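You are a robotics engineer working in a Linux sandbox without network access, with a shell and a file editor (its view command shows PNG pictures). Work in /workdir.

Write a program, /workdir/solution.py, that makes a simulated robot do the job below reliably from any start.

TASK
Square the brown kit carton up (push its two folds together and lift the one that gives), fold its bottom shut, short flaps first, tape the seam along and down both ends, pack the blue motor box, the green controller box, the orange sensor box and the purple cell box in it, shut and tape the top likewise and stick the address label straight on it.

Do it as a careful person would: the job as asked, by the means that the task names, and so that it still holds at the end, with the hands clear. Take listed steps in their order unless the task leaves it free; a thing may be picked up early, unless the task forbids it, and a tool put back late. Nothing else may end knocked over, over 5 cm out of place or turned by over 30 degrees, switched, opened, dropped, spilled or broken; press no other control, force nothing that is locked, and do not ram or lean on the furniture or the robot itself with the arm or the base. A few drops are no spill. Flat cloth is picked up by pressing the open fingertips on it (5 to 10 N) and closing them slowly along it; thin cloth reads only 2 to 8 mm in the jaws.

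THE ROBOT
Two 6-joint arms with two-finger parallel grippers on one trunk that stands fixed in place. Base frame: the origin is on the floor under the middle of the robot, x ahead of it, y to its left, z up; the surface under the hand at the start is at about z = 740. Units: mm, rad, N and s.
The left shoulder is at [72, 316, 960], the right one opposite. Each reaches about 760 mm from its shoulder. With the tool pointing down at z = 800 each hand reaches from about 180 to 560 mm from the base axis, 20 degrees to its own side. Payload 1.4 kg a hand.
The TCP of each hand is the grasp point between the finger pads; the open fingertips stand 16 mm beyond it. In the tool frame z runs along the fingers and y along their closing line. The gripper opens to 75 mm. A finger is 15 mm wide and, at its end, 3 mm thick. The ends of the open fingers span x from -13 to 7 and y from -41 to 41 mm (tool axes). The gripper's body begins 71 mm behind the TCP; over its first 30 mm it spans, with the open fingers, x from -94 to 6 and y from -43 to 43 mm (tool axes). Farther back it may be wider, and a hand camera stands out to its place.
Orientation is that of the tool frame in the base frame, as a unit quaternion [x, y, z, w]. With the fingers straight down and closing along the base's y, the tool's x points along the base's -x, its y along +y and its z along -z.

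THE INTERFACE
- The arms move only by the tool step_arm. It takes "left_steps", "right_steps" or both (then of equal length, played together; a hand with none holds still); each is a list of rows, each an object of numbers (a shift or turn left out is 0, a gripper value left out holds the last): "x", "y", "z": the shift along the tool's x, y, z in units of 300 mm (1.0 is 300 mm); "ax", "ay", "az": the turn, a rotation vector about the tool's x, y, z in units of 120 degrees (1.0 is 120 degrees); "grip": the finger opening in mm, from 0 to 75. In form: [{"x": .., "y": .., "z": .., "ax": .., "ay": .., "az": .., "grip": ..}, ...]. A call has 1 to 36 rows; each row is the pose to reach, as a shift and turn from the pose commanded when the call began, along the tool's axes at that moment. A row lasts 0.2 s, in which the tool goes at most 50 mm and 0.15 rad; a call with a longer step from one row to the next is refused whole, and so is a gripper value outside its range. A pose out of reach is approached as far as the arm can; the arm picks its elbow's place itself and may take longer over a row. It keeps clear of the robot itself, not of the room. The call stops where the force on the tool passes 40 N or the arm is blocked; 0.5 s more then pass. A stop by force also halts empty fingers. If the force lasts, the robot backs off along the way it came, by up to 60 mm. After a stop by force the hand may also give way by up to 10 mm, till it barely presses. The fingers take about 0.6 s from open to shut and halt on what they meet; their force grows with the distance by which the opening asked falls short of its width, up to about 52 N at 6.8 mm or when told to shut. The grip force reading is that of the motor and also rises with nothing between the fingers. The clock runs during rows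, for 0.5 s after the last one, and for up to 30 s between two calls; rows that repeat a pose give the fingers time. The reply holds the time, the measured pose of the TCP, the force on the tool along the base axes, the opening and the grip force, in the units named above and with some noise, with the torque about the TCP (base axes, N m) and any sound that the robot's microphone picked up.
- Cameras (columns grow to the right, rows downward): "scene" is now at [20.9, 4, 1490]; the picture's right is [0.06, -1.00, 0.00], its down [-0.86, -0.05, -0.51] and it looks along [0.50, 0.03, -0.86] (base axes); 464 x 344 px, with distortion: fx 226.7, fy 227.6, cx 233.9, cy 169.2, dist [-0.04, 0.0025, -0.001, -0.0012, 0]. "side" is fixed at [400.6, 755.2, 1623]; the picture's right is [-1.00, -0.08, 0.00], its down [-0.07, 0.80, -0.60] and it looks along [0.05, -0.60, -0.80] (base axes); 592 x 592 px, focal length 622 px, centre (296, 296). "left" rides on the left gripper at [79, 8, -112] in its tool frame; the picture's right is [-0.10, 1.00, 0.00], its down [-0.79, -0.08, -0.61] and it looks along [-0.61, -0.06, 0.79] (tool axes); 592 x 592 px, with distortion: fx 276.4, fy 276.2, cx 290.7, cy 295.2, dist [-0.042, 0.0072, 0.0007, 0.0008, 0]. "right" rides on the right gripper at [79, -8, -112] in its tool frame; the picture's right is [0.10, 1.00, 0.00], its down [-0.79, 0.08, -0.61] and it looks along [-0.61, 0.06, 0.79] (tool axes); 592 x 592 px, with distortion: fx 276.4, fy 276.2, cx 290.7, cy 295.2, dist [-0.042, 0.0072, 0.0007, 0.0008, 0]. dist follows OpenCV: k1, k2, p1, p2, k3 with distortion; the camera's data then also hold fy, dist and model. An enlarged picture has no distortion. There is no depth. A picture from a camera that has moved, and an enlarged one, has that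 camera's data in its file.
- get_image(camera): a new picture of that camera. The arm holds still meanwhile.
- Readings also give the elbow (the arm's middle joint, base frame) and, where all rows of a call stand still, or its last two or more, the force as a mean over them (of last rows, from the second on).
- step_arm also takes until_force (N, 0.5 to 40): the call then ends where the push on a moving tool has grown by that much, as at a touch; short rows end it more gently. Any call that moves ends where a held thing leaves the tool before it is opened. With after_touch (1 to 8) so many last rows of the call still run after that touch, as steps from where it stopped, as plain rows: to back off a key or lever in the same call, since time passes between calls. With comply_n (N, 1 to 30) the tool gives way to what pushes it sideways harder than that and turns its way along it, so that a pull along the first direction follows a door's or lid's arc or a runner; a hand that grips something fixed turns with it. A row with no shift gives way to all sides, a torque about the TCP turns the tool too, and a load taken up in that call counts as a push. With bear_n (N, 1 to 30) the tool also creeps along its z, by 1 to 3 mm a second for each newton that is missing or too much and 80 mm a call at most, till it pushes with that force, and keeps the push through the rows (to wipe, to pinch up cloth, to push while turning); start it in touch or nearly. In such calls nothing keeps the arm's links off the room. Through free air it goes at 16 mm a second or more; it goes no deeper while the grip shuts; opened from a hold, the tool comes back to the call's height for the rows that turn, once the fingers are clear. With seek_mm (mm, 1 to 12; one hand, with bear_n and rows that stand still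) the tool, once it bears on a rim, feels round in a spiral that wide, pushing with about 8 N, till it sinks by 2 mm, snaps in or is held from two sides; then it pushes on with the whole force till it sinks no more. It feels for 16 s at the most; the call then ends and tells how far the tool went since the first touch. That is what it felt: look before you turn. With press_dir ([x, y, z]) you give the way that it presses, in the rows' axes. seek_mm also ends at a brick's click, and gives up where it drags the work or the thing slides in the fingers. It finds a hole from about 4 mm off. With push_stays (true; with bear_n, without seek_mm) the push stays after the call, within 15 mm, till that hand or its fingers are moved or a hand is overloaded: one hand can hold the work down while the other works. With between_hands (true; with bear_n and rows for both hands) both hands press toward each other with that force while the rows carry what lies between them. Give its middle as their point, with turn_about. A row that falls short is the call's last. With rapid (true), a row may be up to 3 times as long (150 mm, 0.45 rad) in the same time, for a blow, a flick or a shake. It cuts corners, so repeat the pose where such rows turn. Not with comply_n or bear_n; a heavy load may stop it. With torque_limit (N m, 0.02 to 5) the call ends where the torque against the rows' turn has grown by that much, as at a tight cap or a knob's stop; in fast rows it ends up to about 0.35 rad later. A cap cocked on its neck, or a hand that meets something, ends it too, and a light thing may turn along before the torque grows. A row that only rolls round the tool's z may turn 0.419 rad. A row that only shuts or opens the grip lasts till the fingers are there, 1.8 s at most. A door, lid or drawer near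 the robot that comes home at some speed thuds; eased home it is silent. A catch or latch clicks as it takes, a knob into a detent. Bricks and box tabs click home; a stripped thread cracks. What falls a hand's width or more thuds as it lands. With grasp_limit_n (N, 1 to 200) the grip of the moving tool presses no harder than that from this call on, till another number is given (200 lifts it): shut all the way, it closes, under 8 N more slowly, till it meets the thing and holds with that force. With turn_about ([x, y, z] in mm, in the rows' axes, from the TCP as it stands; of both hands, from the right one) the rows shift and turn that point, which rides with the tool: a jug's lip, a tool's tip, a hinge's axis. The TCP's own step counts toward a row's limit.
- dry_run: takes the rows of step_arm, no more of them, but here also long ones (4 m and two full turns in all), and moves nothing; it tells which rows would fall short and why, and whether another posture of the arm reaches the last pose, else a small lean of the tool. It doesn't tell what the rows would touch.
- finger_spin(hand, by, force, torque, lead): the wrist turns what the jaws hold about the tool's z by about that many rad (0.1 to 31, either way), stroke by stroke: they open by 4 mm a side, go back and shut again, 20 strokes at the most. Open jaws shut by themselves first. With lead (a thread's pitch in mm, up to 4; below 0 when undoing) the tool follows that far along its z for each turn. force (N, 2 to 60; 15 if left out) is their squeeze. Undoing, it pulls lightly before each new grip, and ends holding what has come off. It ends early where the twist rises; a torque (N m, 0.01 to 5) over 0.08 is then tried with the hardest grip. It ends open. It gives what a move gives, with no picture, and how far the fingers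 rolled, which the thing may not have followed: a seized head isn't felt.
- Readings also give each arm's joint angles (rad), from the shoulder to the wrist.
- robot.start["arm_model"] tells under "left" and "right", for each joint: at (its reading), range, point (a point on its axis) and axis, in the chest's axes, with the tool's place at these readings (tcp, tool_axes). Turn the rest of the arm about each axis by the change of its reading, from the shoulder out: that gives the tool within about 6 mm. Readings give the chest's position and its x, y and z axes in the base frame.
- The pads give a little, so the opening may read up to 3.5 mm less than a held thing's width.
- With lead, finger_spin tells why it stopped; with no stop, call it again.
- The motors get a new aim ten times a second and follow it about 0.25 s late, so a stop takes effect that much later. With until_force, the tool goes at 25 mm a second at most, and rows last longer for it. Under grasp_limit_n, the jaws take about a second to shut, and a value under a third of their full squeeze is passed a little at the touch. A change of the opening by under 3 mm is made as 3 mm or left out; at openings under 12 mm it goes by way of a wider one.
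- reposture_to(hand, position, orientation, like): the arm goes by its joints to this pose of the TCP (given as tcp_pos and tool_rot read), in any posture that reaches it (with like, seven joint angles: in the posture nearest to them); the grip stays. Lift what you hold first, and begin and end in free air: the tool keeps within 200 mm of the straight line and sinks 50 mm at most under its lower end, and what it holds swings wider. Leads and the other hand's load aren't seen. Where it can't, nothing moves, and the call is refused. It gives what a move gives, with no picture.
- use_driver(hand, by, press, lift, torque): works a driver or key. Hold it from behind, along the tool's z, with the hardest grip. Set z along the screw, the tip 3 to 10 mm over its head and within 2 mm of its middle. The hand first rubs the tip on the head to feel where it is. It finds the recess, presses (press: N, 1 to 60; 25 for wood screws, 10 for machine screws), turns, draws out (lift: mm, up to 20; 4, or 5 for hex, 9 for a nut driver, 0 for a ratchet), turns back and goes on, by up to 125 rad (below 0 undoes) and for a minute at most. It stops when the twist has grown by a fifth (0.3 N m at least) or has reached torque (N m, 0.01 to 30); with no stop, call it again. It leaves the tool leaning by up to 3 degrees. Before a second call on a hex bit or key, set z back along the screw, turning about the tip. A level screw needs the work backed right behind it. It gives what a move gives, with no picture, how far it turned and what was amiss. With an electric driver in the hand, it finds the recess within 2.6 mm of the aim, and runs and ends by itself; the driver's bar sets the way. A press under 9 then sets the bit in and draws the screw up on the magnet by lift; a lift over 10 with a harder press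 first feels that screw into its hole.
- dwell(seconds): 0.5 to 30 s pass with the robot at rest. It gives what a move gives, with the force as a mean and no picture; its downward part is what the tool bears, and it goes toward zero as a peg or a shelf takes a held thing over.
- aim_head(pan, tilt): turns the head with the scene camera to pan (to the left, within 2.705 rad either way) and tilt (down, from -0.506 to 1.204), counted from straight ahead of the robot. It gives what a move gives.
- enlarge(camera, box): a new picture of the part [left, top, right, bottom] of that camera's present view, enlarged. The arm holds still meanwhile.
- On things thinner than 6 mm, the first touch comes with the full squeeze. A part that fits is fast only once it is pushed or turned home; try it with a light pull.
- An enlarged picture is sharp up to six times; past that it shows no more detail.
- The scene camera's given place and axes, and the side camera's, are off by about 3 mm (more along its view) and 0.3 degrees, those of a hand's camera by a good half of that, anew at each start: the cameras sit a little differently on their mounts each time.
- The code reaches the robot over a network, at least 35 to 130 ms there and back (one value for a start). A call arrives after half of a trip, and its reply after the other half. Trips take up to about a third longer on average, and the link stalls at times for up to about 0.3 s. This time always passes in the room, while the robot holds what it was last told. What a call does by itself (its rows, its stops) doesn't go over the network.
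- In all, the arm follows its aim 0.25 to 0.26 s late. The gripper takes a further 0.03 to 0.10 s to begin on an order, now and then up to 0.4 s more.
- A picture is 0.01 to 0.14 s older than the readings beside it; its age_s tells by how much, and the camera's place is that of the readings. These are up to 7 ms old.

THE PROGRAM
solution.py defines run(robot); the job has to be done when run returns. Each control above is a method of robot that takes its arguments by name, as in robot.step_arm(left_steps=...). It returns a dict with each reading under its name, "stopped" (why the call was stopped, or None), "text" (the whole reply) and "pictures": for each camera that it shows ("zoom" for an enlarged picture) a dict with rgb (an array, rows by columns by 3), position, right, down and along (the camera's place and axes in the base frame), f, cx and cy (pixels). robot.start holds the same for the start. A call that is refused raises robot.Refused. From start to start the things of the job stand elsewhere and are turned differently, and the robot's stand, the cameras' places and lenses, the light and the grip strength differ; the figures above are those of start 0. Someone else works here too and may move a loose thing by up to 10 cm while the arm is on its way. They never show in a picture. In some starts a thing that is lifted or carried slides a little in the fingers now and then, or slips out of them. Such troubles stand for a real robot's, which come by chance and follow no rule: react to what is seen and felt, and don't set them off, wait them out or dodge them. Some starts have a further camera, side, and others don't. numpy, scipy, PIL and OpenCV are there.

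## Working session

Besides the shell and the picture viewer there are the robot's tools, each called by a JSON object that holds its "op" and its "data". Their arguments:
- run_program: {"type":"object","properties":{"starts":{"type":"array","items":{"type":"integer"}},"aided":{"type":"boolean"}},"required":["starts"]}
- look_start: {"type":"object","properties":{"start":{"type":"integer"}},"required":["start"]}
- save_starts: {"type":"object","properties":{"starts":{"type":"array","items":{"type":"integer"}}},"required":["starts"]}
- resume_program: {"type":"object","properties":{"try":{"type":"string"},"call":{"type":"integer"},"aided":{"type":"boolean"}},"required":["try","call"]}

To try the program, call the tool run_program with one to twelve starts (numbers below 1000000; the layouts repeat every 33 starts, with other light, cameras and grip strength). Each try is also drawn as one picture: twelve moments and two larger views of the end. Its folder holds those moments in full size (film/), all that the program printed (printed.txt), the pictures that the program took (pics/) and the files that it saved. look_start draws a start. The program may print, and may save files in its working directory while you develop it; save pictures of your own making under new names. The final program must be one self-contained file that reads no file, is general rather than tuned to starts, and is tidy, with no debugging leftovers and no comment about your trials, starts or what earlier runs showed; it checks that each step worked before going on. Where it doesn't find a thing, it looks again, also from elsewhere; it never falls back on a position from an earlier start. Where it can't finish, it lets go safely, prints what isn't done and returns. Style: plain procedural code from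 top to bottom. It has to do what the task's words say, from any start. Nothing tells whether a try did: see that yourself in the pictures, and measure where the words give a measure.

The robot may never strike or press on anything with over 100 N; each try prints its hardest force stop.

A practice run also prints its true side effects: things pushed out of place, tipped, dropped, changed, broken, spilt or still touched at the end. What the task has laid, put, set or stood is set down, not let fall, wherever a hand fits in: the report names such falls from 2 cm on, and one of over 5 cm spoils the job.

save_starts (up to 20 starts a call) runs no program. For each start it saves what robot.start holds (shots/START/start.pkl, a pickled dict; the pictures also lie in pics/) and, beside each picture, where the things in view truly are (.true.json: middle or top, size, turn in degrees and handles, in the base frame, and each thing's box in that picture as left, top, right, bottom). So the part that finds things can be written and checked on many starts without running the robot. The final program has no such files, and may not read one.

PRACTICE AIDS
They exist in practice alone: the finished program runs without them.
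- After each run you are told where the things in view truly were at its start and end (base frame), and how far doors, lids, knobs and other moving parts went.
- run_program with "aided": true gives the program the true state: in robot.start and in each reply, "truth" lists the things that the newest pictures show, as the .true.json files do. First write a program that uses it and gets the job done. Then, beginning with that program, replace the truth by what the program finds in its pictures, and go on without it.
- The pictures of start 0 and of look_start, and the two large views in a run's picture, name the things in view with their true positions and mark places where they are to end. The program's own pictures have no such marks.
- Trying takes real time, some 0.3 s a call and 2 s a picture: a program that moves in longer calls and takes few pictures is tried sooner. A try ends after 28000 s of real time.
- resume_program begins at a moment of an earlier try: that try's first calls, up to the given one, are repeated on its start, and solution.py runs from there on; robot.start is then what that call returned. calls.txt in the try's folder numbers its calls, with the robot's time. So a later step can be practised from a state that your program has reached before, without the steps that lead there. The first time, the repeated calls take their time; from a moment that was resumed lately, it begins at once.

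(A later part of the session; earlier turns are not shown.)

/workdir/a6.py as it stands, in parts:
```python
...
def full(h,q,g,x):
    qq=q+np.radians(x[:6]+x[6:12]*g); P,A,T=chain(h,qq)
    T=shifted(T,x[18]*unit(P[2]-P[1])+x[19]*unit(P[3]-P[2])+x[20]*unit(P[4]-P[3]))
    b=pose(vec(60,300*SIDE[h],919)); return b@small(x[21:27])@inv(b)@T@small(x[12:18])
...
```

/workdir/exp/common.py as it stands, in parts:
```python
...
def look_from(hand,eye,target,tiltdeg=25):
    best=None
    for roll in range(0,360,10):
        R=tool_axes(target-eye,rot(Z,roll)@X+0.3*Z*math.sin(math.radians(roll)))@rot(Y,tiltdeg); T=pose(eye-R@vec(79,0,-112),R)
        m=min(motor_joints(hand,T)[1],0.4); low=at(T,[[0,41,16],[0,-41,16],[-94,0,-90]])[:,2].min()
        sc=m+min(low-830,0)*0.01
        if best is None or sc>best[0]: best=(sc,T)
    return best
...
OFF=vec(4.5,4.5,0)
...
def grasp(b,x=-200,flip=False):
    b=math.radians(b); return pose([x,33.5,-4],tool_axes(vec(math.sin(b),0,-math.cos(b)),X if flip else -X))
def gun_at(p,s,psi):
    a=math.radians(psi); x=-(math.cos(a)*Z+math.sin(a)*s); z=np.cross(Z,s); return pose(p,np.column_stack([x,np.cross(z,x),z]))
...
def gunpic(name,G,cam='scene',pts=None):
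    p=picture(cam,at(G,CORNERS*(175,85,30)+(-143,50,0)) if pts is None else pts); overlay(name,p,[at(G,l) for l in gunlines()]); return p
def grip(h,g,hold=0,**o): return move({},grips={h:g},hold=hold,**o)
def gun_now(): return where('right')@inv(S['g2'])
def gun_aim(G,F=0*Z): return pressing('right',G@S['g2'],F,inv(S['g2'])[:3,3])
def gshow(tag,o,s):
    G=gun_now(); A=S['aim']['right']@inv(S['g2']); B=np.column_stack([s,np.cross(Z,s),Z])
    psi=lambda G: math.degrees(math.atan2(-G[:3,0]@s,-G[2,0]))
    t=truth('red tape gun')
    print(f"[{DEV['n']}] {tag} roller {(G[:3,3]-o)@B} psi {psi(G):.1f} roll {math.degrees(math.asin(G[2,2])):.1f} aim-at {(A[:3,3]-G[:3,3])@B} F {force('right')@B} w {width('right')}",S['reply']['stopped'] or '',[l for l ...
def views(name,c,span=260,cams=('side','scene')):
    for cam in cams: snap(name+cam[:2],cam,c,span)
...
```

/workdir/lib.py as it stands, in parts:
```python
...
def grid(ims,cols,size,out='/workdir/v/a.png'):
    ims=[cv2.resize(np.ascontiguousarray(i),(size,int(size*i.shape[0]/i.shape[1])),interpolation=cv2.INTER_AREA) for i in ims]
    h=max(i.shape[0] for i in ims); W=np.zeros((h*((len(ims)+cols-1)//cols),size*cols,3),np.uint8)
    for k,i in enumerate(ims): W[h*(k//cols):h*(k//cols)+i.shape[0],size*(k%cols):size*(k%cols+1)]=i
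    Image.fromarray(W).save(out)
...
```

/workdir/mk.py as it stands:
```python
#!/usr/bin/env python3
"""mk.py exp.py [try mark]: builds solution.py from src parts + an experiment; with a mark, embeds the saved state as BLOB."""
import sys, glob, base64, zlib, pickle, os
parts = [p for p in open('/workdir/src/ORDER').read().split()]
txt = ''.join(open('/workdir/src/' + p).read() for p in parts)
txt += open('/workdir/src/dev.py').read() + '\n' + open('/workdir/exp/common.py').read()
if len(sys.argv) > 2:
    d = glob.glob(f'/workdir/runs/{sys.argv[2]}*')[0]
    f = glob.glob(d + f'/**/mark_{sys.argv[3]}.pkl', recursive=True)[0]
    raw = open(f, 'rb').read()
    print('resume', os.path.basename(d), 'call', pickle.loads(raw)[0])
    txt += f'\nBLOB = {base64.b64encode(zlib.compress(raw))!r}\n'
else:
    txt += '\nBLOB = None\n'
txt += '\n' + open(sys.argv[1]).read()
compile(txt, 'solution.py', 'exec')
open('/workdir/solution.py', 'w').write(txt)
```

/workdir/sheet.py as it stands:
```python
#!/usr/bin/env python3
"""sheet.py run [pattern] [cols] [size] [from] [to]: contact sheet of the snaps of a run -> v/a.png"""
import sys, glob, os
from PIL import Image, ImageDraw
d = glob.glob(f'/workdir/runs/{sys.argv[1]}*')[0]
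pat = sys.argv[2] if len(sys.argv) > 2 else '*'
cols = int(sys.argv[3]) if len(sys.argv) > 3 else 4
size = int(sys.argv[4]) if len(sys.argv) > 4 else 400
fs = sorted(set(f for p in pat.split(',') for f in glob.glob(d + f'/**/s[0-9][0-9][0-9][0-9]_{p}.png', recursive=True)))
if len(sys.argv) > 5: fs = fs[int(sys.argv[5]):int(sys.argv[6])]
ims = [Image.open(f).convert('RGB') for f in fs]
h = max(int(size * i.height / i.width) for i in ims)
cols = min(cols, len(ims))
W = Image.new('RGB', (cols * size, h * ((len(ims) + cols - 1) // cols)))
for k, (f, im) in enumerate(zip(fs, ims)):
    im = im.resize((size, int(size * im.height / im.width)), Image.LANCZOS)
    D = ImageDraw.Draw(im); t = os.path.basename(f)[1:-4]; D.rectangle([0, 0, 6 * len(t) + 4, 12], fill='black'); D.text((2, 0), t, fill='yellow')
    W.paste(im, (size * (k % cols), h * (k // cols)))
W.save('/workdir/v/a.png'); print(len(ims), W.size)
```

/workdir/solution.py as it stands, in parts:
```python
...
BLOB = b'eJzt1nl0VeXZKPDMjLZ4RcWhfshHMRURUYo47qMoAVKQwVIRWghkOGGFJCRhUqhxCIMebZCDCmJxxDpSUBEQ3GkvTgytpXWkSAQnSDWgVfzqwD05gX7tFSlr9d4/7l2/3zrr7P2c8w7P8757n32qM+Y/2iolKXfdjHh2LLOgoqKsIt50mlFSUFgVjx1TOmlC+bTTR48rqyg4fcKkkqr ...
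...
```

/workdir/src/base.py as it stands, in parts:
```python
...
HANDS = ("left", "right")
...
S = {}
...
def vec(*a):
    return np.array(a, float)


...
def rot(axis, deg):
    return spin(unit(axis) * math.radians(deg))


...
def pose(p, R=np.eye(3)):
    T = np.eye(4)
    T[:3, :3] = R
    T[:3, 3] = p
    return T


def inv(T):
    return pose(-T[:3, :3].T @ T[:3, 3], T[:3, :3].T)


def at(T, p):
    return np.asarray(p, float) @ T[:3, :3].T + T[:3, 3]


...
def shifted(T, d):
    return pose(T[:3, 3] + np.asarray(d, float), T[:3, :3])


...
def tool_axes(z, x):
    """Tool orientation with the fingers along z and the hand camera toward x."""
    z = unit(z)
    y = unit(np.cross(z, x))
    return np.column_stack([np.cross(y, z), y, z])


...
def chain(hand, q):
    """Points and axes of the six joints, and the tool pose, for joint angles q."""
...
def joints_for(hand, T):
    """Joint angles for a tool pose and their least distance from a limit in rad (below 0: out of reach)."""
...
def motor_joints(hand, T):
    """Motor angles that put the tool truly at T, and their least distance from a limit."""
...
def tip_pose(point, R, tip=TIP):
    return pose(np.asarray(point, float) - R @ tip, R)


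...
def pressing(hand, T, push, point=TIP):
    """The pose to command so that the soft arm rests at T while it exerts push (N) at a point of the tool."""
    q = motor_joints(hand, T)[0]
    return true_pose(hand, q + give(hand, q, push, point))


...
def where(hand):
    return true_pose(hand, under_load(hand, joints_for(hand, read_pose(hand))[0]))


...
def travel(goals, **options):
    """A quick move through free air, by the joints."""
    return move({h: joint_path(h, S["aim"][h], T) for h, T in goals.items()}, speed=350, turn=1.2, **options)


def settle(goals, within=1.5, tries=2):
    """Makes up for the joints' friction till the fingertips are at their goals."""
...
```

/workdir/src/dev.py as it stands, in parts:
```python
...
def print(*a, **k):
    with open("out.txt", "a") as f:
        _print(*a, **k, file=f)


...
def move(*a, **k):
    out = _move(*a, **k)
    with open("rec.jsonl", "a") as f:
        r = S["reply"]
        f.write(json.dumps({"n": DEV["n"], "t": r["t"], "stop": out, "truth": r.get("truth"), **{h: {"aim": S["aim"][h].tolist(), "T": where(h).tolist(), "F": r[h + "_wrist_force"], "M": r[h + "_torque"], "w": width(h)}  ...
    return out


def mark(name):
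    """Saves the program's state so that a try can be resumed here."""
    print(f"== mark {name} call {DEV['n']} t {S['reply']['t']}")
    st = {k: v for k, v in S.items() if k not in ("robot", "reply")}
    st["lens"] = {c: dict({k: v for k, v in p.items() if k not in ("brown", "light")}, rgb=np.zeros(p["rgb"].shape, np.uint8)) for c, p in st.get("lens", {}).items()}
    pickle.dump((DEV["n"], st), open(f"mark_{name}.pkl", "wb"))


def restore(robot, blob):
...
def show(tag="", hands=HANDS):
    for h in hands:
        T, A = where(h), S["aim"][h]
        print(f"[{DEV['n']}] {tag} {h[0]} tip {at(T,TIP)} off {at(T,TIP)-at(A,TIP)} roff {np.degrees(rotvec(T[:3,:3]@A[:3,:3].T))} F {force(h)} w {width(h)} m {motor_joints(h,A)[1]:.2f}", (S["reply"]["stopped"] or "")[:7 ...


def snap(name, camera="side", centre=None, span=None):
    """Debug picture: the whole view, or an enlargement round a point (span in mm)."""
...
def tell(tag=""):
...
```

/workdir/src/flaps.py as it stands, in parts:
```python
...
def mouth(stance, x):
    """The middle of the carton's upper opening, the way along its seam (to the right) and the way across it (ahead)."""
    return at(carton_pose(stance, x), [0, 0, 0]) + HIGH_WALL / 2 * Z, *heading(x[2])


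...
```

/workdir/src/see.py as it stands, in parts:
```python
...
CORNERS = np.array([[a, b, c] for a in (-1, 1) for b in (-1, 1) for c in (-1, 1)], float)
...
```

```bash
cd /workdir; cat lib.py | head -20; cat > a16.py <<'E'
from lib import *
exec(open('exp/common.py').read())
S['error']={h:np.zeros(12) for h in HANDS}; S['load']={}
def margins(cx,cy,sd,top,b,gx,flip=True):
    s=rot(Z,sd)@X; o=vec(cx,cy,top); g=grasp(b,gx,flip); P=inv(g)[:3,3]
    def m(d,h,psi,F=0*Z): return motor_joints('right',pressing('right',gun_at(o+d*s+h*Z,s,psi)@g,F+4.4*Z*0,P))[1] if motor_joints('right',gun_at(o+d*s+h*Z,s,psi)@g)[1]>0 else motor_joints('right',gun_at(o+d*s+h*Z,s,psi)@g)[1]
    return [min(m(-160,-30,-10),m(-125,-50,-10,7*s)),m(0,12,0,-8*Z),m(113,12,35,-6*Z),m(125,-55,50,-2*s),m(135,-55,15),m(175,-30,0),m(175,12,0)]
np.set_printoptions(precision=2)
for top in (920,845):
  for b,gx in ((15,-200),(-10,-200)):
    print('top',top,'beta',b,gx)
    for cx,cy,sd in ((437,0,92),(437,-50,92),(437,0,110),(437,0,120),(437,-30,110),(437,-30,120),(400,0,120),(480,0,120),(437,0,135)):
        print('  ',cx,cy,sd,np.array(margins(cx,cy,sd,top,b,gx)))
E
python3 a16.py
```

```text
import glob,pickle,os,sys,json
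from PIL import Image
for p in open('/workdir/src/ORDER').read().split(): exec(compile(open('/workdir/src/'+p).read(),p,'exec'))
np.set_printoptions(precision=1, suppress=True, linewidth=170)
def grid(ims,cols,size,out='/workdir/v/a.png'):
    ims=[cv2.resize(np.ascontiguousarray(i),(size,int(size*i.shape[0]/i.shape[1])),interpolation=cv2.INTER_AREA) for i in ims]
    h=max(i.shape[0] for i in ims); W=np.zeros((h*((len(ims)+cols-1)//cols),size*cols,3),np.uint8)
    for k,i in enumerate(ims): W[h*(k//cols):h*(k//cols)+i.shape[0],size*(k%cols):size*(k%cols+1)]=i
    Image.fromarray(W).save(out)
def tr(start,name):
    for t in start['truth']:
        if t['name'].replace('brown kit ','')==name: return t
top 920 beta 15 -200
   437 0 92 [ 0.75  0.78 -0.41 -0.59  0.13  0.25  0.1 ]
   437 -50 92 [ 0.7   0.88 -0.12 -0.26  0.4   0.5   0.34]
   437 0 110 [0.93 1.02 0.16 0.09 0.6  0.65 0.48]
   437 0 120 [0.97 1.03 0.47 0.45 0.84 0.85 0.68]
   437 -30 110 [0.91 1.11 0.33 0.28 0.72 0.8  0.62]
   437 -30 120 [0.89 1.11 0.63 0.46 0.88 0.99 0.8 ]
   400 0 120 [0.94 1.11 0.5  0.38 0.77 0.9  0.74]
   480 0 120 [0.78 0.87 0.41 0.41 0.74 0.75 0.58]
   437 0 135 [0.59 0.98 0.9  0.64 1.09 1.12 0.92]
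top 920 beta -10 -200
   437 0 92 [0.37 0.67 0.29 0.06 0.49 0.47 0.47]
   437 -50 92 [0.33 0.71 0.5  0.37 0.45 0.48 0.51]
   437 0 110 [0.44 0.77 0.73 0.62 0.5  0.55 0.71]
   437 0 120 [0.47 0.76 0.81 0.53 0.47 0.55 0.71]
   437 -30 110 [0.45 0.7  0.75 0.57 0.46 0.52 0.69]
   437 -30 120 [0.48 0.7  0.79 0.46 0.45 0.53 0.71]
   400 0 120 [0.46 0.66 0.78 0.5  0.44 0.51 0.69]
   480 0 120 [0.52 0.9  0.86 0.56 0.52 0.58 0.75]
   437 0 135 [0.55 0.81 0.81 0.38 0.45 0.55 0.73]
top 845 beta 15 -200
   437 0 92 [ 0.52  0.78 -0.21 -0.48  0.32  0.48  0.36]
   437 -50 92 [ 0.46  0.88  0.11 -0.15  0.48  0.58  0.58]
   437 0 110 [0.72 0.94 0.4  0.2  0.69 0.81 0.77]
   437 0 120 [0.89 0.93 0.68 0.45 0.85 0.99 0.98]
   437 -30 110 [0.7  0.87 0.57 0.35 0.72 0.84 0.84]
   437 -30 120 [0.87 0.87 0.7  0.46 0.88 1.01 1.02]
   400 0 120 [0.74 0.83 0.61 0.38 0.77 0.9  0.9 ]
   480 0 120 [0.95 1.07 0.65 0.52 0.94 1.01 0.87]
   437 0 135 [0.7  0.98 0.9  0.64 0.89 0.91 1.03]
top 845 beta -10 -200
   437 0 92 [-0.08  0.49  0.41  0.07  0.32  0.31  0.43]
   437 -50 92 [-0.08  0.51  0.5   0.39  0.22  0.22  0.36]
   437 0 110 [0.04 0.6  0.59 0.46 0.24 0.28 0.43]
   437 0 120 [0.14 0.59 0.54 0.31 0.19 0.25 0.41]
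   437 -30 110 [0.05 0.52 0.53 0.36 0.19 0.23 0.39]
   437 -30 120 [0.14 0.52 0.5  0.23 0.14 0.21 0.39]
   400 0 120 [0.07 0.48 0.5  0.28 0.14 0.2  0.38]
   480 0 120 [0.23 0.64 0.59 0.35 0.24 0.3  0.46]
   437 0 135 [0.28 0.6  0.49 0.1  0.11 0.2  0.4 ]
```

```bash
cd /workdir; python3 - <<'E'
from lib import *
fs=[glob.glob(f'runs/063_start45/s0{n}_*')[0] for n in (181,187,190,195)]
grid([np.array(Image.open(f).convert('RGB')) for f in fs],2,700)
E
```

```text
(no output)
```

View /workdir/v/a.png

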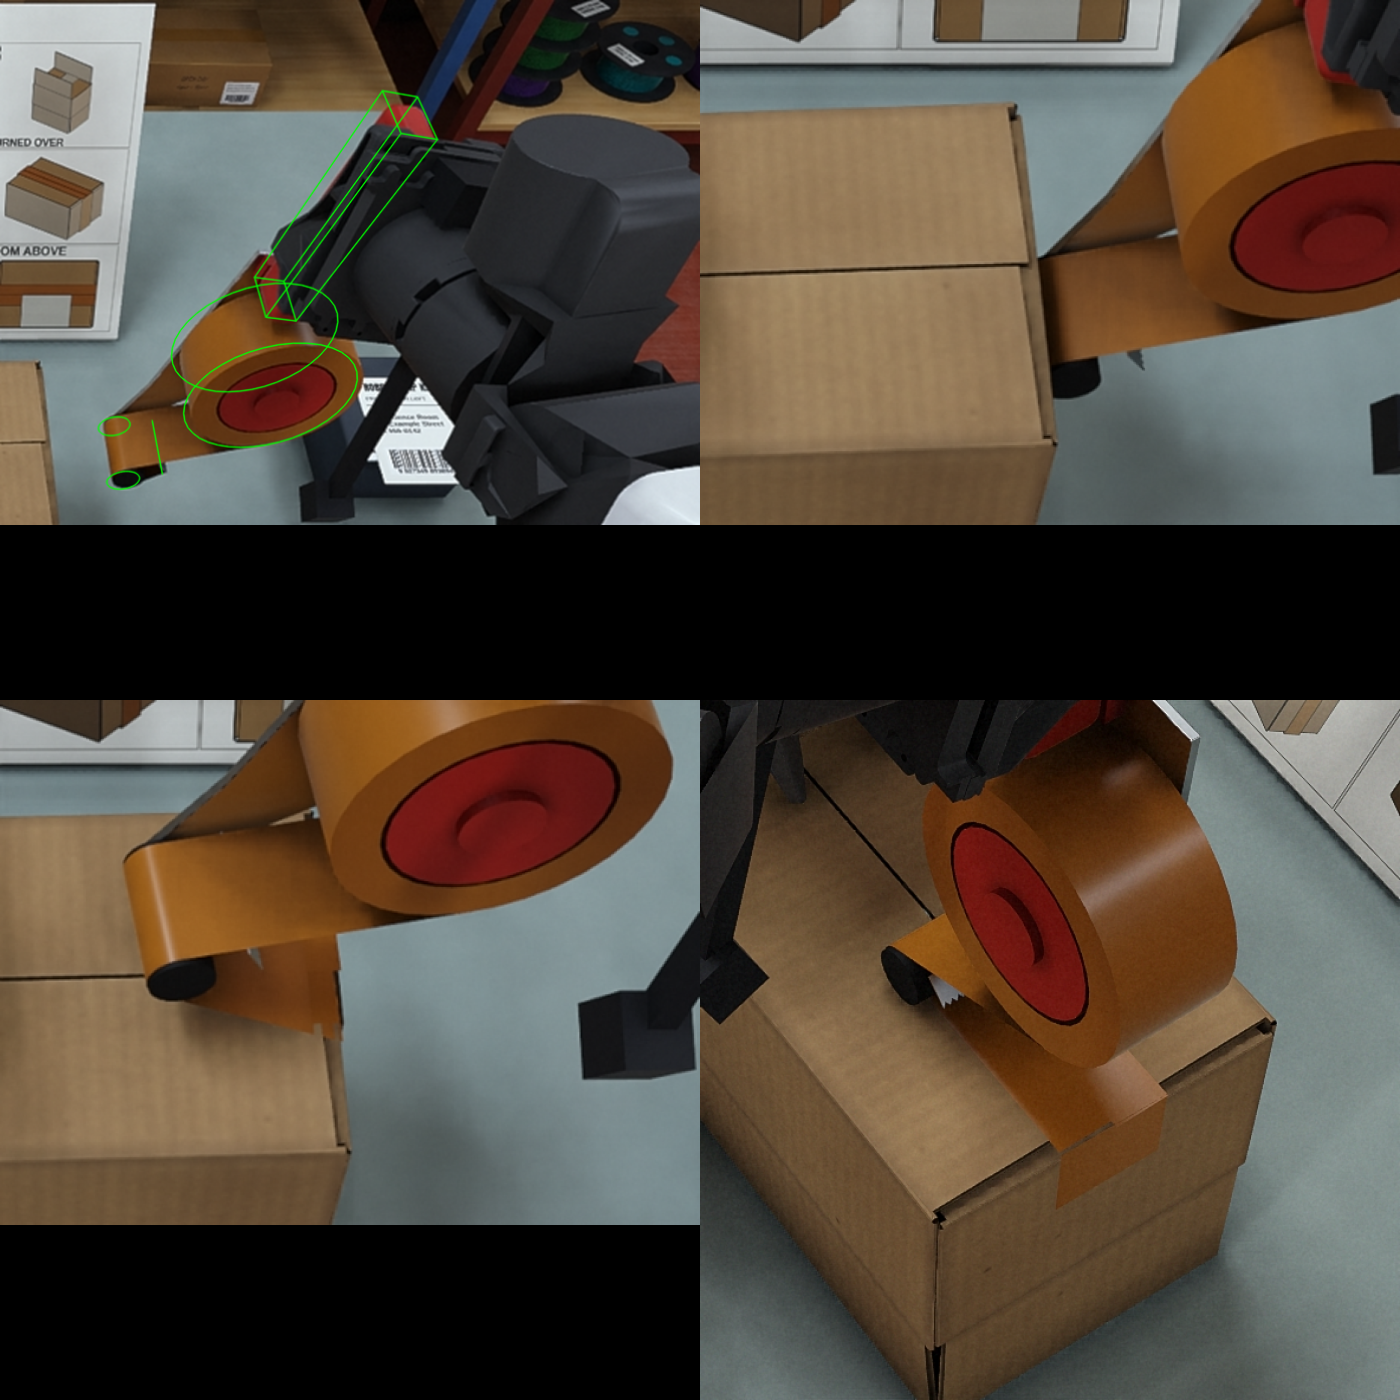

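```bash
cd /workdir; cat > exp/t3.py <<'E'
def run(robot):
    restore(robot,BLOB); x=vec(437,0,-88.3,90); o,u,w=mouth('bottom up',x); s=-u
    G2=pose(vec(423,-271,769)+OFF,rot(Z,60))@pose([141.5,-50.5,0])
    g2=grasp(-14,-198,True); T=G2@g2
    travel({'right':shifted(T,70*Z)},grips={'right':50})
    move({'right':T},speed=100); settle({'right':T}); show('at',['right'])
    grip('right',0); show('shut',['right'])
    S['g2']=inv(G2)@where('right'); S['G2']=G2
    S['load']['right']=(4.4,at(inv(S['g2']),[-112,42,-3]))
    move({'right':shifted(T,110*Z)},speed=100); show('lifted',['right'])
    e=o+113.5*u+2*Z; f=e+227*s; S['e']=e; S['s']=s
    def G(d,h,psi): return gun_at(e+d*s+h*Z,s,psi)
    travel({'right':gun_aim(G(-55,-40,0))},hold=2); gshow('near',e,s)
    gunpic('near',gun_now()); gunpic('hand',gun_now(),'right',at(gun_now(),CORNERS*(70,70,25)+(-150,50,0))); snap('l','left')
    move({'right':[gun_aim(G(-25,-60,0)),gun_aim(G(-12,-60,0)),gun_aim(G(-12,-60,0),4*s)]},speed=60); gshow('wall',e,s)
    move({'right':gun_aim(G(-12,-25,0),3*s+1*Z)},speed=50); gshow('up',e,s); views('up',e,cams=('scene',)); snap('l','left',e,200)
    move({'right':[gun_aim(G(-12,-3,0),1.5*s+0.5*Z),gun_aim(G(-8,9,0),1.5*s-1*Z),gun_aim(G(0,12,0),1*s-5*Z),gun_aim(G(15,12,0),1*s-8*Z)]},speed=50); gshow('over',e,s); views('over',e); tell()
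    move({'right':gun_aim(G(100,12,0),2*s-8*Z)},speed=50); gshow('along',e,s); views('along',e+40*s); tell()
    mark('along')
    L=where('left'); move({'left':[L,shifted(L,30*Z+30*s),shifted(L,40*Z+150*s)]},speed=150)
    m,V=look_from('left',vec(330,420,900),f-30*Z); print(m)
    travel({'left':V},grips={'left':75}); tell()
    def G(d,h,psi): return gun_at(f+d*s+h*Z,s,psi)
    def look(n):
        gshow(n,f,s); snap(n,'left',f-10*Z,260); snap(n,'scene',f-30*s,300); tell()
    move({'right':[gun_aim(G(-100,12,0),2*s-8*Z),gun_aim(G(-25,12,15),2*s-8*Z)]},speed=50); look('top')
    mark('top')
    move({'right':[gun_aim(G(0,12,25),1*s-6*Z),gun_aim(G(9,8,35),-4*Z),gun_aim(G(11,-5,48),-1*s-2*Z)]},speed=40); look('corner')
    move({'right':[gun_aim(G(10,-55,52),-1.5*s-2*Z)]},speed=40); look('down')
    mark('down')
    move({'right':[gun_aim(G(16,-55,30),-1.5*s-2*Z)]},speed=40,turn=0.4); look('t30')
    move({'right':[gun_aim(G(22,-58,12),-1.5*s-3*Z)]},speed=40,turn=0.4); look('t12')
    move({'right':[gun_aim(G(50,-58,12),-2*Z)]},speed=40,turn=0.4); look('off')
    mark('off')
E
./mk.py exp/t3.py 061 held; ./dry.py -v
```

```text
resume 061_start45 call 171
172 r m 0.28 q [-29.   3. 109.  72.  92. -18.]
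173 r m 0.06 q [ -5.  29. 101.  59. 103. 115.]
174 r m 0.06 q [ -4.  38. 106.  46. 103. 115.]
175 r m 0.06 q [ -4.  38. 106.  46. 103. 115.]
176 r m 0.06 q [ -5.  34. 105.  49. 101. 114.]
177 r m 0.19 q [ -3.  23.  99.  59. 101. 107.]
178 r m 0.28 q [ 22. -10. 151. -72. 110.  -7.]
179 r m 0.09 q [ 32.  -1. 149. -83. 115.  -3.]
180 r m 0.13 q [ 32.  -2. 148. -81. 115.  -3.]
181 r m 0.35 q [ 31. -10. 143. -68. 116.  -6.]
182 r m 0.58 q [ 49.   6. 128. -55. 135. -14.]
183 l m 0.26 q [ -3.  25.  93.  73.  61. -92.]
0.25847427895163033
184 l m 0.26 q [ -23.    7.  123.   52.   29. -103.]
185 r m 0.56 q [ 54.  14. 118. -56. 140. -19.]
186 r m 0.10 q [ 68.  65.  41. -32. 146. -66.]
187 r m 0.09 q [ 69.  72.  40. -36. 147. -69.]
188 r m 0.12 q [ 68.  69.  44. -39. 147. -67.]
189 r m 0.42 q [ 63.  43.  89. -64. 148. -38.]
190 r m 0.42 q [ 64.  44.  87. -64. 148. -38.]
dry ok, t 40
```

{"op": "resume_program", "data": {"try": "061_start45", "call": 171, "aided": true}}

```text
start 45: the program ran to its end; ended at 256 s after 49 calls; force stops 0; side effects: kit carton left is still touched; camp gun is still touched; picture: runs/064_start45/film.png
truly, at the start (base frame, mm): brown kit carton middle [479.0, 34.0, 742.0], turned -90.0 degrees; blue motor box middle [431.0, 501.0, 762.0], turned -42.0 degrees; brown kit carton inside top [435.0, 34.0, 818.0], turned -90.0 degrees; green controller box middle [499.0, 429.0, 759.0], turned -49.0 degrees; orange sensor box middle [354.0, 425.0, 760.0], turned -51.0 degrees; purple cell box middle [424.0, 353.0, 759.0], turned -40.0 degrees; address label middle [529.0, -450.0, 815.0], turned -90.0 degrees; red tape gun middle [476.0, -295.0, 769.0], turned 0.0 degrees; label feeder middle [555.0, -450.0,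 777.0], turned -90.0 degrees; brown kit carton right bottom flap middle [394.0, -151.0, 744.0], turned to -0.0 degrees (shut 90.0, open 0.0); order board middle [425.0, 425.0, 744.0], turned -45.0 degrees; brown kit carton back bottom flap middle [390.0, -116.0, 751.0], turned to 0.0 degrees (shut 90.0, open 0.0); brown kit carton right wall middle [479.0, -151.0, 744.0], turned to 2.0 degrees (shut 90.0, open 0.0); brown kit carton back wall middle [479.0, -116.0, 751.0], turned to 178.0 degrees (shut 90.0, open 0.0); brown kit carton back top flap middle [568.0, -116.0, 751.0], turned to 0.0 degrees (shut 90.0, open 0.0)
truly, at the end (base frame, mm): brown kit carton middle [384.0, 194.0, 866.0], turned -85.0 degrees; blue motor box middle [430.0, 524.0, 762.0], turned -41.0 degrees; green controller box middle [500.0, 452.0, 759.0], turned -48.0 degrees; orange sensor box middle [355.0, 446.0, 760.0], turned -50.0 degrees; purple cell box middle [426.0, 375.0, 759.0], turned -39.0 degrees; address label middle [529.0, -450.0, 815.0], turned -90.0 degrees; red tape gun middle [452.0, 80.0, 1004.0], turned -101.0 degrees; brown kit carton left bottom flap middle [456.0, 278.0, 907.0], turned to 99.4 degrees (shut 90.0, open 0.0); brown kit carton left wall middle [451.0, 315.0, 866.0], turned to 92.5 degrees (shut 90.0, open 0.0); brown kit carton front bottom flap middle [421.0, 197.0, 926.0], turned to 75.9 degrees (shut 90.0, open 0.0); brown kit carton right bottom flap middle [465.0, 129.0, 907.0], turned to 99.0 degrees (shut 90.0, open 0.0); brown kit carton back bottom flap middle [506.0, 211.0, 940.0], turned to 53.5 degrees (shut 90.0, open 0.0); brown kit carton left top flap middle [452.0, 310.0, 782.0], turned to 7.9 degrees (shut 90.0, open 0.0); brown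 kit carton right wall middle [470.0, 92.0, 866.0], turned to 92.4 degrees (shut 90.0, open 0.0); brown kit carton front top flap middle [383.0, 194.0, 778.0], turned to -1.7 degrees (shut 90.0, open 0.0); brown kit carton back wall middle [537.0, 213.0, 866.0], turned to 87.6 degrees (shut 90.0, open 0.0)
truly, parts that move: brown kit carton right bottom flap turns from 90 (shut) to 0 (open) degrees: -0 at the start, -0 to 99.2 on the way, 99 at the end; brown kit carton back bottom flap turns from 90 (shut) to 0 (open) degrees: 0 at the start, 0 to 90.8 on the way, 53.5 at the end; brown kit carton right wall turns from 90 (shut) to 0 (open) degrees: 2 at the start, 2 to 92.4 on the way, 92.4 at the end; brown kit carton back wall turns from 90 (shut) to 0 (open) degrees: 178 at the start, 87.6 to 178 on the way, 87.6 at the end; brown kit carton back top flap turns from 90 (shut) to 0 (open) degrees: 0 at the start, 0 to 0.7 on the way, 0.7 at the end; brown kit carton left bottom flap turns from 90 (shut) to 0 (open) degrees: 100.4 at the start, 99.4 to 100.4 on the way, 99.4 at the end; brown kit carton left wall turns from 90 (shut) to 0 (open) degrees: 88.4 at the start, 87.4 to 92.5 on the way, 92.5 at the end; brown kit carton front bottom flap turns from 90 (shut) to 0 (open) degrees: 90.7 at the start, 53.5 to 90.8 on the way, 75.9 at the end
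```

```bash
cd /workdir; cat runs/064_start45/out.txt; ./sheet.py 064 '*' 5 320
```

```text
[175] at r tip [ 410.7 -328.6  749.5] off [3.1 3.4 2.1] roff [ 0.4 -0.3 -0.1] F [1.9 0.1 0.5] w 49.9 m 0.04 
[176] shut r tip [ 410.2 -329.2  748.8] off [2.6 2.8 1.5] roff [ 0.2 -0.4 -0. ] F [1.9 1.  1. ] w 21.9 m 0.04 
[177] lifted r tip [ 409.7 -329.1  857.8] off [-0.9  0.7 -2.4] roff [ 0.3  0.3 -0. ] F [ 0.5  0.5 -4.7] w 21.9 m 0.03 
[179] near roller [-52.8  -3.7 -36.3] psi -0.7 roll -0.4 aim-at [-2.2  3.7 -3.8] F [ 1.  -1.2 -3.3] w 21.9  []
[183] wall roller [ -0.4  -0.9 -53.6] psi -2.5 roll -0.9 aim-at [31.  -1.4 13.8] F [-4.8  3.2 -3.5] w 21.9  ['heard: rip']
[184] up roller [ -0.7  -7.7 -10.7] psi -2.7 roll -2.6 aim-at [24.1  0.9 11.4] F [-3.9  0.2 -5.1] w 21.9  []
[189] over roller [-11.9  42.5 -57.3] psi 7.4 roll 11.8 aim-at [-0.3  4.1 -2.7] F [-2.2  3.5 -3.5] w 21.9  []
[191]  carton ([356.0, 9.0, 866.0], -90.0, 90) bbf=90.8 bw=90.9 fbf=90.8 lbf=100.3 ltf=1.2 lw=89.1 rbf=99.2
[192] along roller [ -2.1  48.7 -64.1] psi 18.1 roll 12.4 aim-at [ 82.1 -15.1  12.9] F [-11.6   3.1  -3.2] w 21.9  []
[194]  carton ([356.0, 9.0, 866.0], -90.0, 90) bbf=90.8 bw=90.9 fbf=90.8 lbf=100.3 ltf=1.2 lw=89.1 rbf=99.2 rw=89.1
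== mark along call 194 t 230.8
0.25847427895163033
[196]  carton ([359.0, 105.0, 866.0], -92.0, 90) bbf=53.6 fbf=53.6 lbf=99.5 ltf=1.2 lw=87.4 rbf=99.1 rw=87.4
[197] top roller [-58.5  17.2 -33.5] psi 21.5 roll 5.4 aim-at [33.6  2.1 -5.9] F [-5.8  1.5 -2. ] w 21.9  []
[200]  carton ([368.0, 178.0, 870.0], -91.0, 90) bbf=53.5 bw=89.6 fbf=53.5 lbf=99.4 ltf=5.0 lw=90.4 rbf=99.0
== mark top call 200 t 239.5
[201] corner roller [-48.5   8.3   5.5] psi 57.9 roll 1.8 aim-at [ 53.   -4.7 -24.2] F [-13.4   2.1  -3.4] w 21.9  []
[204]  carton ([376.0, 186.0, 876.0], -88.0, 90) bbf=53.5 bw=92.6 fbf=55.0 lbf=99.4 ltf=6.4 lw=87.4 rbf=99.0
[205] down roller [-46.2   6.5 -13.1] psi 60.9 roll 0.4 aim-at [0. 0. 0.] F [-10.2   1.8  -0.2] w 21.9  []
[208]  carton ([377.0, 188.0, 866.0], -88.0, 90) bbf=53.5 bw=92.6 fbf=59.8 lbf=99.4 ltf=7.9 lw=87.4 rbf=99.0
== mark down call 208 t 247.3
[209] t30 roller [-31.3  -4.1 -25.7] psi 37.7 roll -1.6 aim-at [ 27.2   9.7 -44.4] F [-3.5 -0.2  5.3] w 23.5  []
[212]  carton ([377.0, 188.0, 866.0], -88.0, 90) bbf=53.5 bw=92.6 fbf=53.6 lbf=99.4 ltf=7.9 lw=87.4 rbf=99.0
[213] t12 roller [-27.1 -16.4 -68.8] psi 17.3 roll 0.2 aim-at [ 17.2  25.9 -17.3] F [-7.7 -0.6  2.2] w 23.5  []
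[216]  carton ([381.0, 188.0, 866.0], -87.0, 90) bbf=53.5 fbf=74.7 ftf=-1.8 lbf=99.4 ltf=6.8 lw=91.6 rbf=99.0 rw=91.6
[217] off roller [-18.4 -19.7 -69.4] psi 16.9 roll 1.2 aim-at [60.6 24.8 -4.5] F [-17.1   0.1   2.2] w 23.5  []
[220]  carton ([384.0, 194.0, 866.0], -85.0, 90) bbf=53.5 fbf=75.9 ftf=-1.7 lbf=99.4 ltf=7.9 lw=92.5 rbf=99.0 rw=92.4
== mark off call 220 t 255.4
21 (1600, 1600)
```

View /workdir/v/a.png

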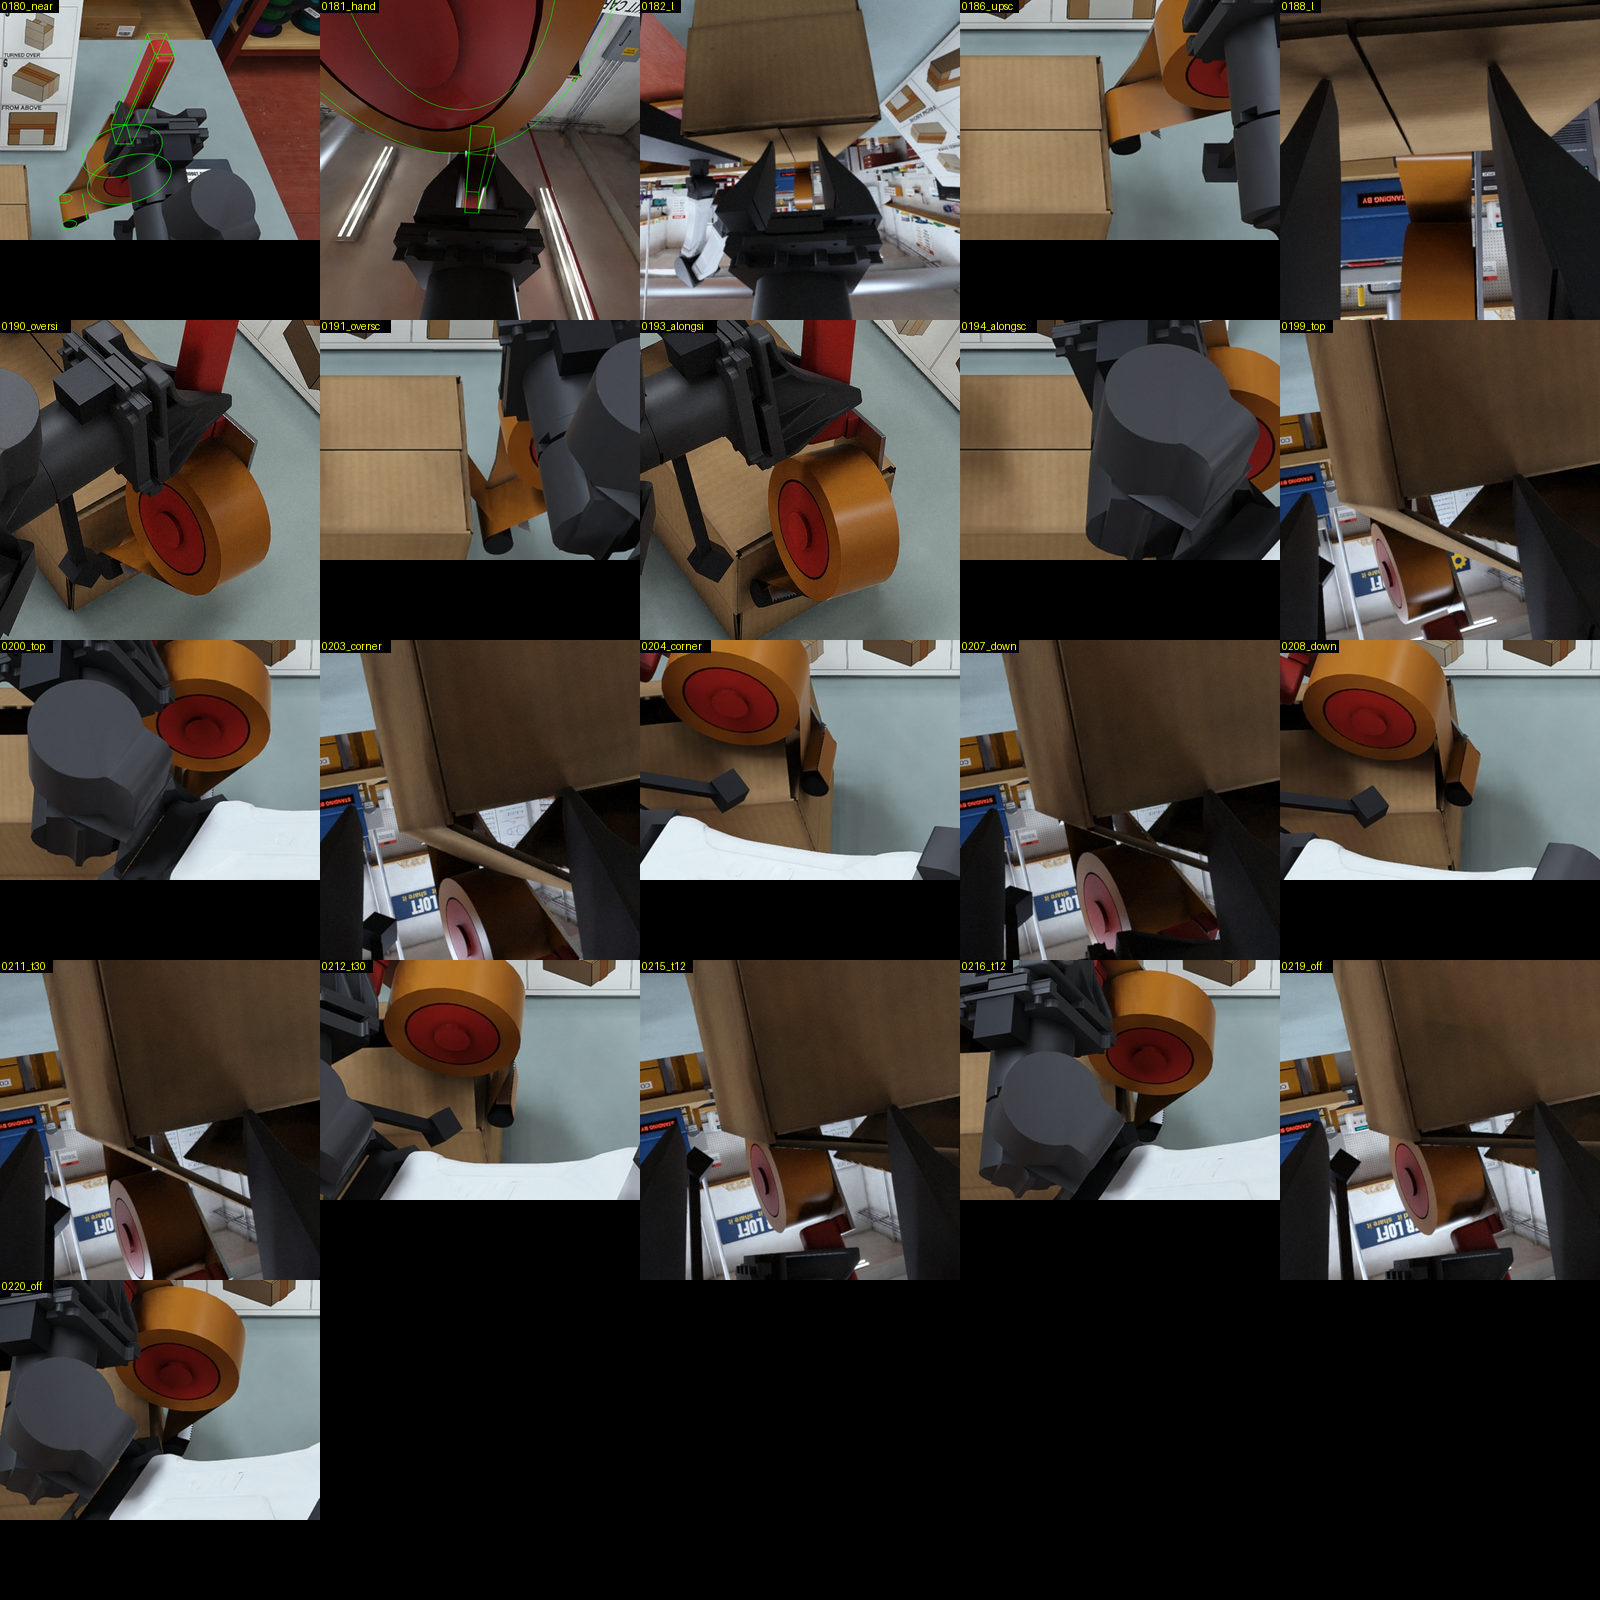

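```bash
cd /workdir; cat > src/clear.py <<'E'


# ---------------------------------------------------------------- keeping clear

def hand_balls(opening):
    """Balls (x, y, z, radius in the tool frame) that mark out a hand."""
    balls = []
    for z, back, thick in ((16, -10, 3), (0, -22, 6), (-17, -40, 12), (-32, -60, 20), (-43, -96, 27), (-66, -96, 27)):
        balls += [(x, s * (opening / 2 + thick), z, 0) for s in (-1, 1) for x in np.linspace(back, 6, 1 + math.ceil((6 - back) / 26))]
    balls += [(x, y, -74, 10) for x in (-85, -57, -30, -3) for y in (-34, 0, 34)]
    balls += [(-44, 0, z, 31) for z in (-105, -135, -165, -185)]
    return np.array(balls + [(10, 0, -118, 8), (40, 0, -118, 8), (79, 0, -117, 23)], float)


def arm_balls(hand, T, opening):
    """Balls in the base frame that mark out an arm with its tool at T."""
    points, own = chain(hand, joints_for(hand, T)[0])[0], hand_balls(opening)
    links = [np.column_stack([np.linspace(points[i], points[i + 1], n), np.full(n, r)]) for i, n, r in ((1, 7, 45), (2, 7, 42), (3, 3, 36))]
    return np.vstack([np.column_stack([at(T, own[:, :3]), own[:, 3]]), *links])


def distance(balls, blocks):
    """The least distance from balls to blocks (pose, half size, and the radius of their upright edges)."""
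    least = 1000.0
    for T, half, *radius in blocks:
        r = radius[0] if radius else 0.0
        d = np.abs((balls[:, :3] - T[:3, 3]) @ T[:3, :3]) - half + (r, r, 0)
        d = np.column_stack([np.linalg.norm(np.maximum(d[:, :2], 0), axis=1) + np.minimum(d[:, :2].max(1), 0) - r, d[:, 2]])
        least = min(least, (np.linalg.norm(np.maximum(d, 0), axis=1) + np.minimum(d.max(1), 0) - balls[:, 3]).min())
    return least


def between(a, b):
    return (np.linalg.norm(a[:, None, :3] - b[None, :, :3], axis=2) - a[:, 3:] - b[:, 3]).min()


def gun_blocks(G):
    """The tape gun: roller, roll, handle and side plate. G lies in the roller, with -x toward the handle."""
    return [(G, vec(12, 12, 26), 12), (G @ pose([-107, 58.5, 0]), vec(55, 55, 29), 55), (G @ pose([-228, 33.5, 0]), vec(71, 11, 17)),
            (G @ pose([-50, 18, 0], rot(Z, -20)), vec(50, 22, 29))]
E
echo "base.py clear.py see.py cal.py carton.py square.py turn.py flaps.py" > src/ORDER
cat > a17.py <<'E'
from lib import *
exec(open('exp/common.py').read())
S['error']={h:np.zeros(12) for h in HANDS}; S['load']={}
np.set_printoptions(precision=2)
def study(cx,cy,sd,top,b,psi_end,ending):
    s=rot(Z,sd)@X; w=np.cross(s,Z); o=vec(cx,cy,top); g=grasp(b,-200,True)
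    path=[(10,12,0),(60,12,0),(113,12,psi_end/2)]+([(150,8,psi_end),(175,0,psi_end),(160,-45,psi_end),(150,-55,psi_end)] if ending=='B' else [(125,0,psi_end),(125,-55,psi_end)])
    Gs=[gun_at(o+d*s+h*Z,s,p) for d,h,p in path]
    mr=min(motor_joints('right',G@g)[1] for G in Gs)
    RB=np.vstack([arm_balls('right',G@g,22) for G in Gs]); GB=[b for G in Gs for b in gun_blocks(G)]
    best=[]
    for along,lean_,az,roll in itertools.product((30,60,95),(30,45,60),(-90,-60,-45,-30,-15,0),range(0,360,45)):
        d=rot(Z,az)@s   # way from tip toward wrist
        R=tool_axes(-math.sin(math.radians(lean_))*d-math.cos(math.radians(lean_))*Z,d)@rot(Z,roll)
        T=tip_pose(o+along*s+64*w+2*Z,R); m=motor_joints('left',T)[1]
        if m<0.15: continue
        B=arm_balls('left',T,0)
        if distance(B[8:],[(pose(o-90*Z,rot(Z,sd)),vec(113,78,90))])<3: continue
        best.append((min(distance(B,GB),between(B,RB)),distance(B,GB),between(B,RB),m,along,lean_,az,roll))
    best.sort(reverse=True); print(cx,cy,sd,top,'b',b,ending,psi_end,'mr %.2f'%mr,*[np.array(x).round(1).tolist() for x in best[:2]])
for a in ((437,0,92,920,-14,0,'B'),(437,0,115,920,5,0,'B'),(437,0,115,920,5,20,'B'),(437,-30,115,920,5,20,'B'),(437,0,130,920,15,20,'B'),(437,0,115,920,5,48,'A'),(437,0,135,920,15,48,'A'),(437,-30,150,920,15,48,'A'),(437,0,165,920,15,48,'A'),(437,0,115,845,5,20,'B'),(437,0,135,845,15,48,'A'),(437,0,165,845,15,48,'A')): study(*a)
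E
python3 a17.py
```

```text
437 0 92 920 b -14 B 0 mr 0.24 [11.3, 11.3, 48.6, 0.4, 95.0, 60.0, 0.0, 270.0] [8.6, 8.6, 30.4, 0.2, 95.0, 45.0, -15.0, 180.0]
437 0 115 920 b 5 B 0 mr 0.85 [30.2, 30.2, 61.2, 0.5, 95.0, 60.0, -30.0, 180.0] [27.5, 27.5, 48.1, 0.4, 95.0, 45.0, -30.0, 315.0]
437 0 115 920 b 5 B 20 mr 0.54 [25.7, 30.2, 25.7, 0.5, 95.0, 60.0, -30.0, 180.0] [15.1, 20.2, 15.1, 0.4, 95.0, 60.0, -30.0, 270.0]
437 -30 115 920 b 5 B 20 mr 0.69 [30.2, 30.2, 39.4, 0.5, 95.0, 60.0, -30.0, 180.0] [27.0, 27.5, 27.0, 0.2, 95.0, 45.0, -45.0, 180.0]
437 0 130 920 b 15 B 20 mr 0.69 [30.8, 30.8, 31.6, 0.4, 30.0, 60.0, -45.0, 180.0] [30.1, 30.1, 38.3, 0.5, 60.0, 60.0, -45.0, 180.0]
437 0 115 920 b 5 A 48 mr 0.43 [-22.4, -18.3, -22.4, 0.4, 95.0, 30.0, -30.0, 180.0] [-25.1, -25.1, -22.0, 0.6, 95.0, 30.0, -15.0, 0.0]
437 0 135 920 b 15 A 48 mr 0.69 [14.6, 17.2, 14.6, 0.4, 95.0, 45.0, -45.0, 180.0] [13.4, 16.6, 13.4, 0.4, 95.0, 60.0, -45.0, 180.0]
437 -30 150 920 b 15 A 48 mr 0.69 [34.4, 34.4, 87.6, 0.5, 30.0, 45.0, -60.0, 315.0] [34.2, 34.2, 84.7, 0.9, 95.0, 45.0, -45.0, 315.0]
437 0 165 920 b 15 A 48 mr 0.48 [34.7, 34.7, 147.4, 0.5, 95.0, 60.0, -90.0, 270.0] [34.4, 34.4, 94.2, 0.9, 30.0, 45.0, -60.0, 315.0]
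437 0 115 845 b 5 B 20 mr 0.67 [10.2, 23.4, 10.2, 0.2, 95.0, 60.0, -45.0, 135.0] [9.1, 26.4, 9.1, 0.5, 95.0, 60.0, -30.0, 180.0]
437 0 135 845 b 15 A 48 mr 0.69 [26.7, 27.5, 26.7, 0.9, 95.0, 45.0, -30.0, 315.0] [20.0, 29.5, 20.0, 0.4, 95.0, 45.0, -45.0, 180.0]
437 0 165 845 b 15 A 48 mr 0.31 [34.7, 34.7, 152.0, 0.5, 95.0, 60.0, -90.0, 270.0] [34.4, 34.4, 94.2, 0.9, 30.0, 45.0, -60.0, 315.0]
```

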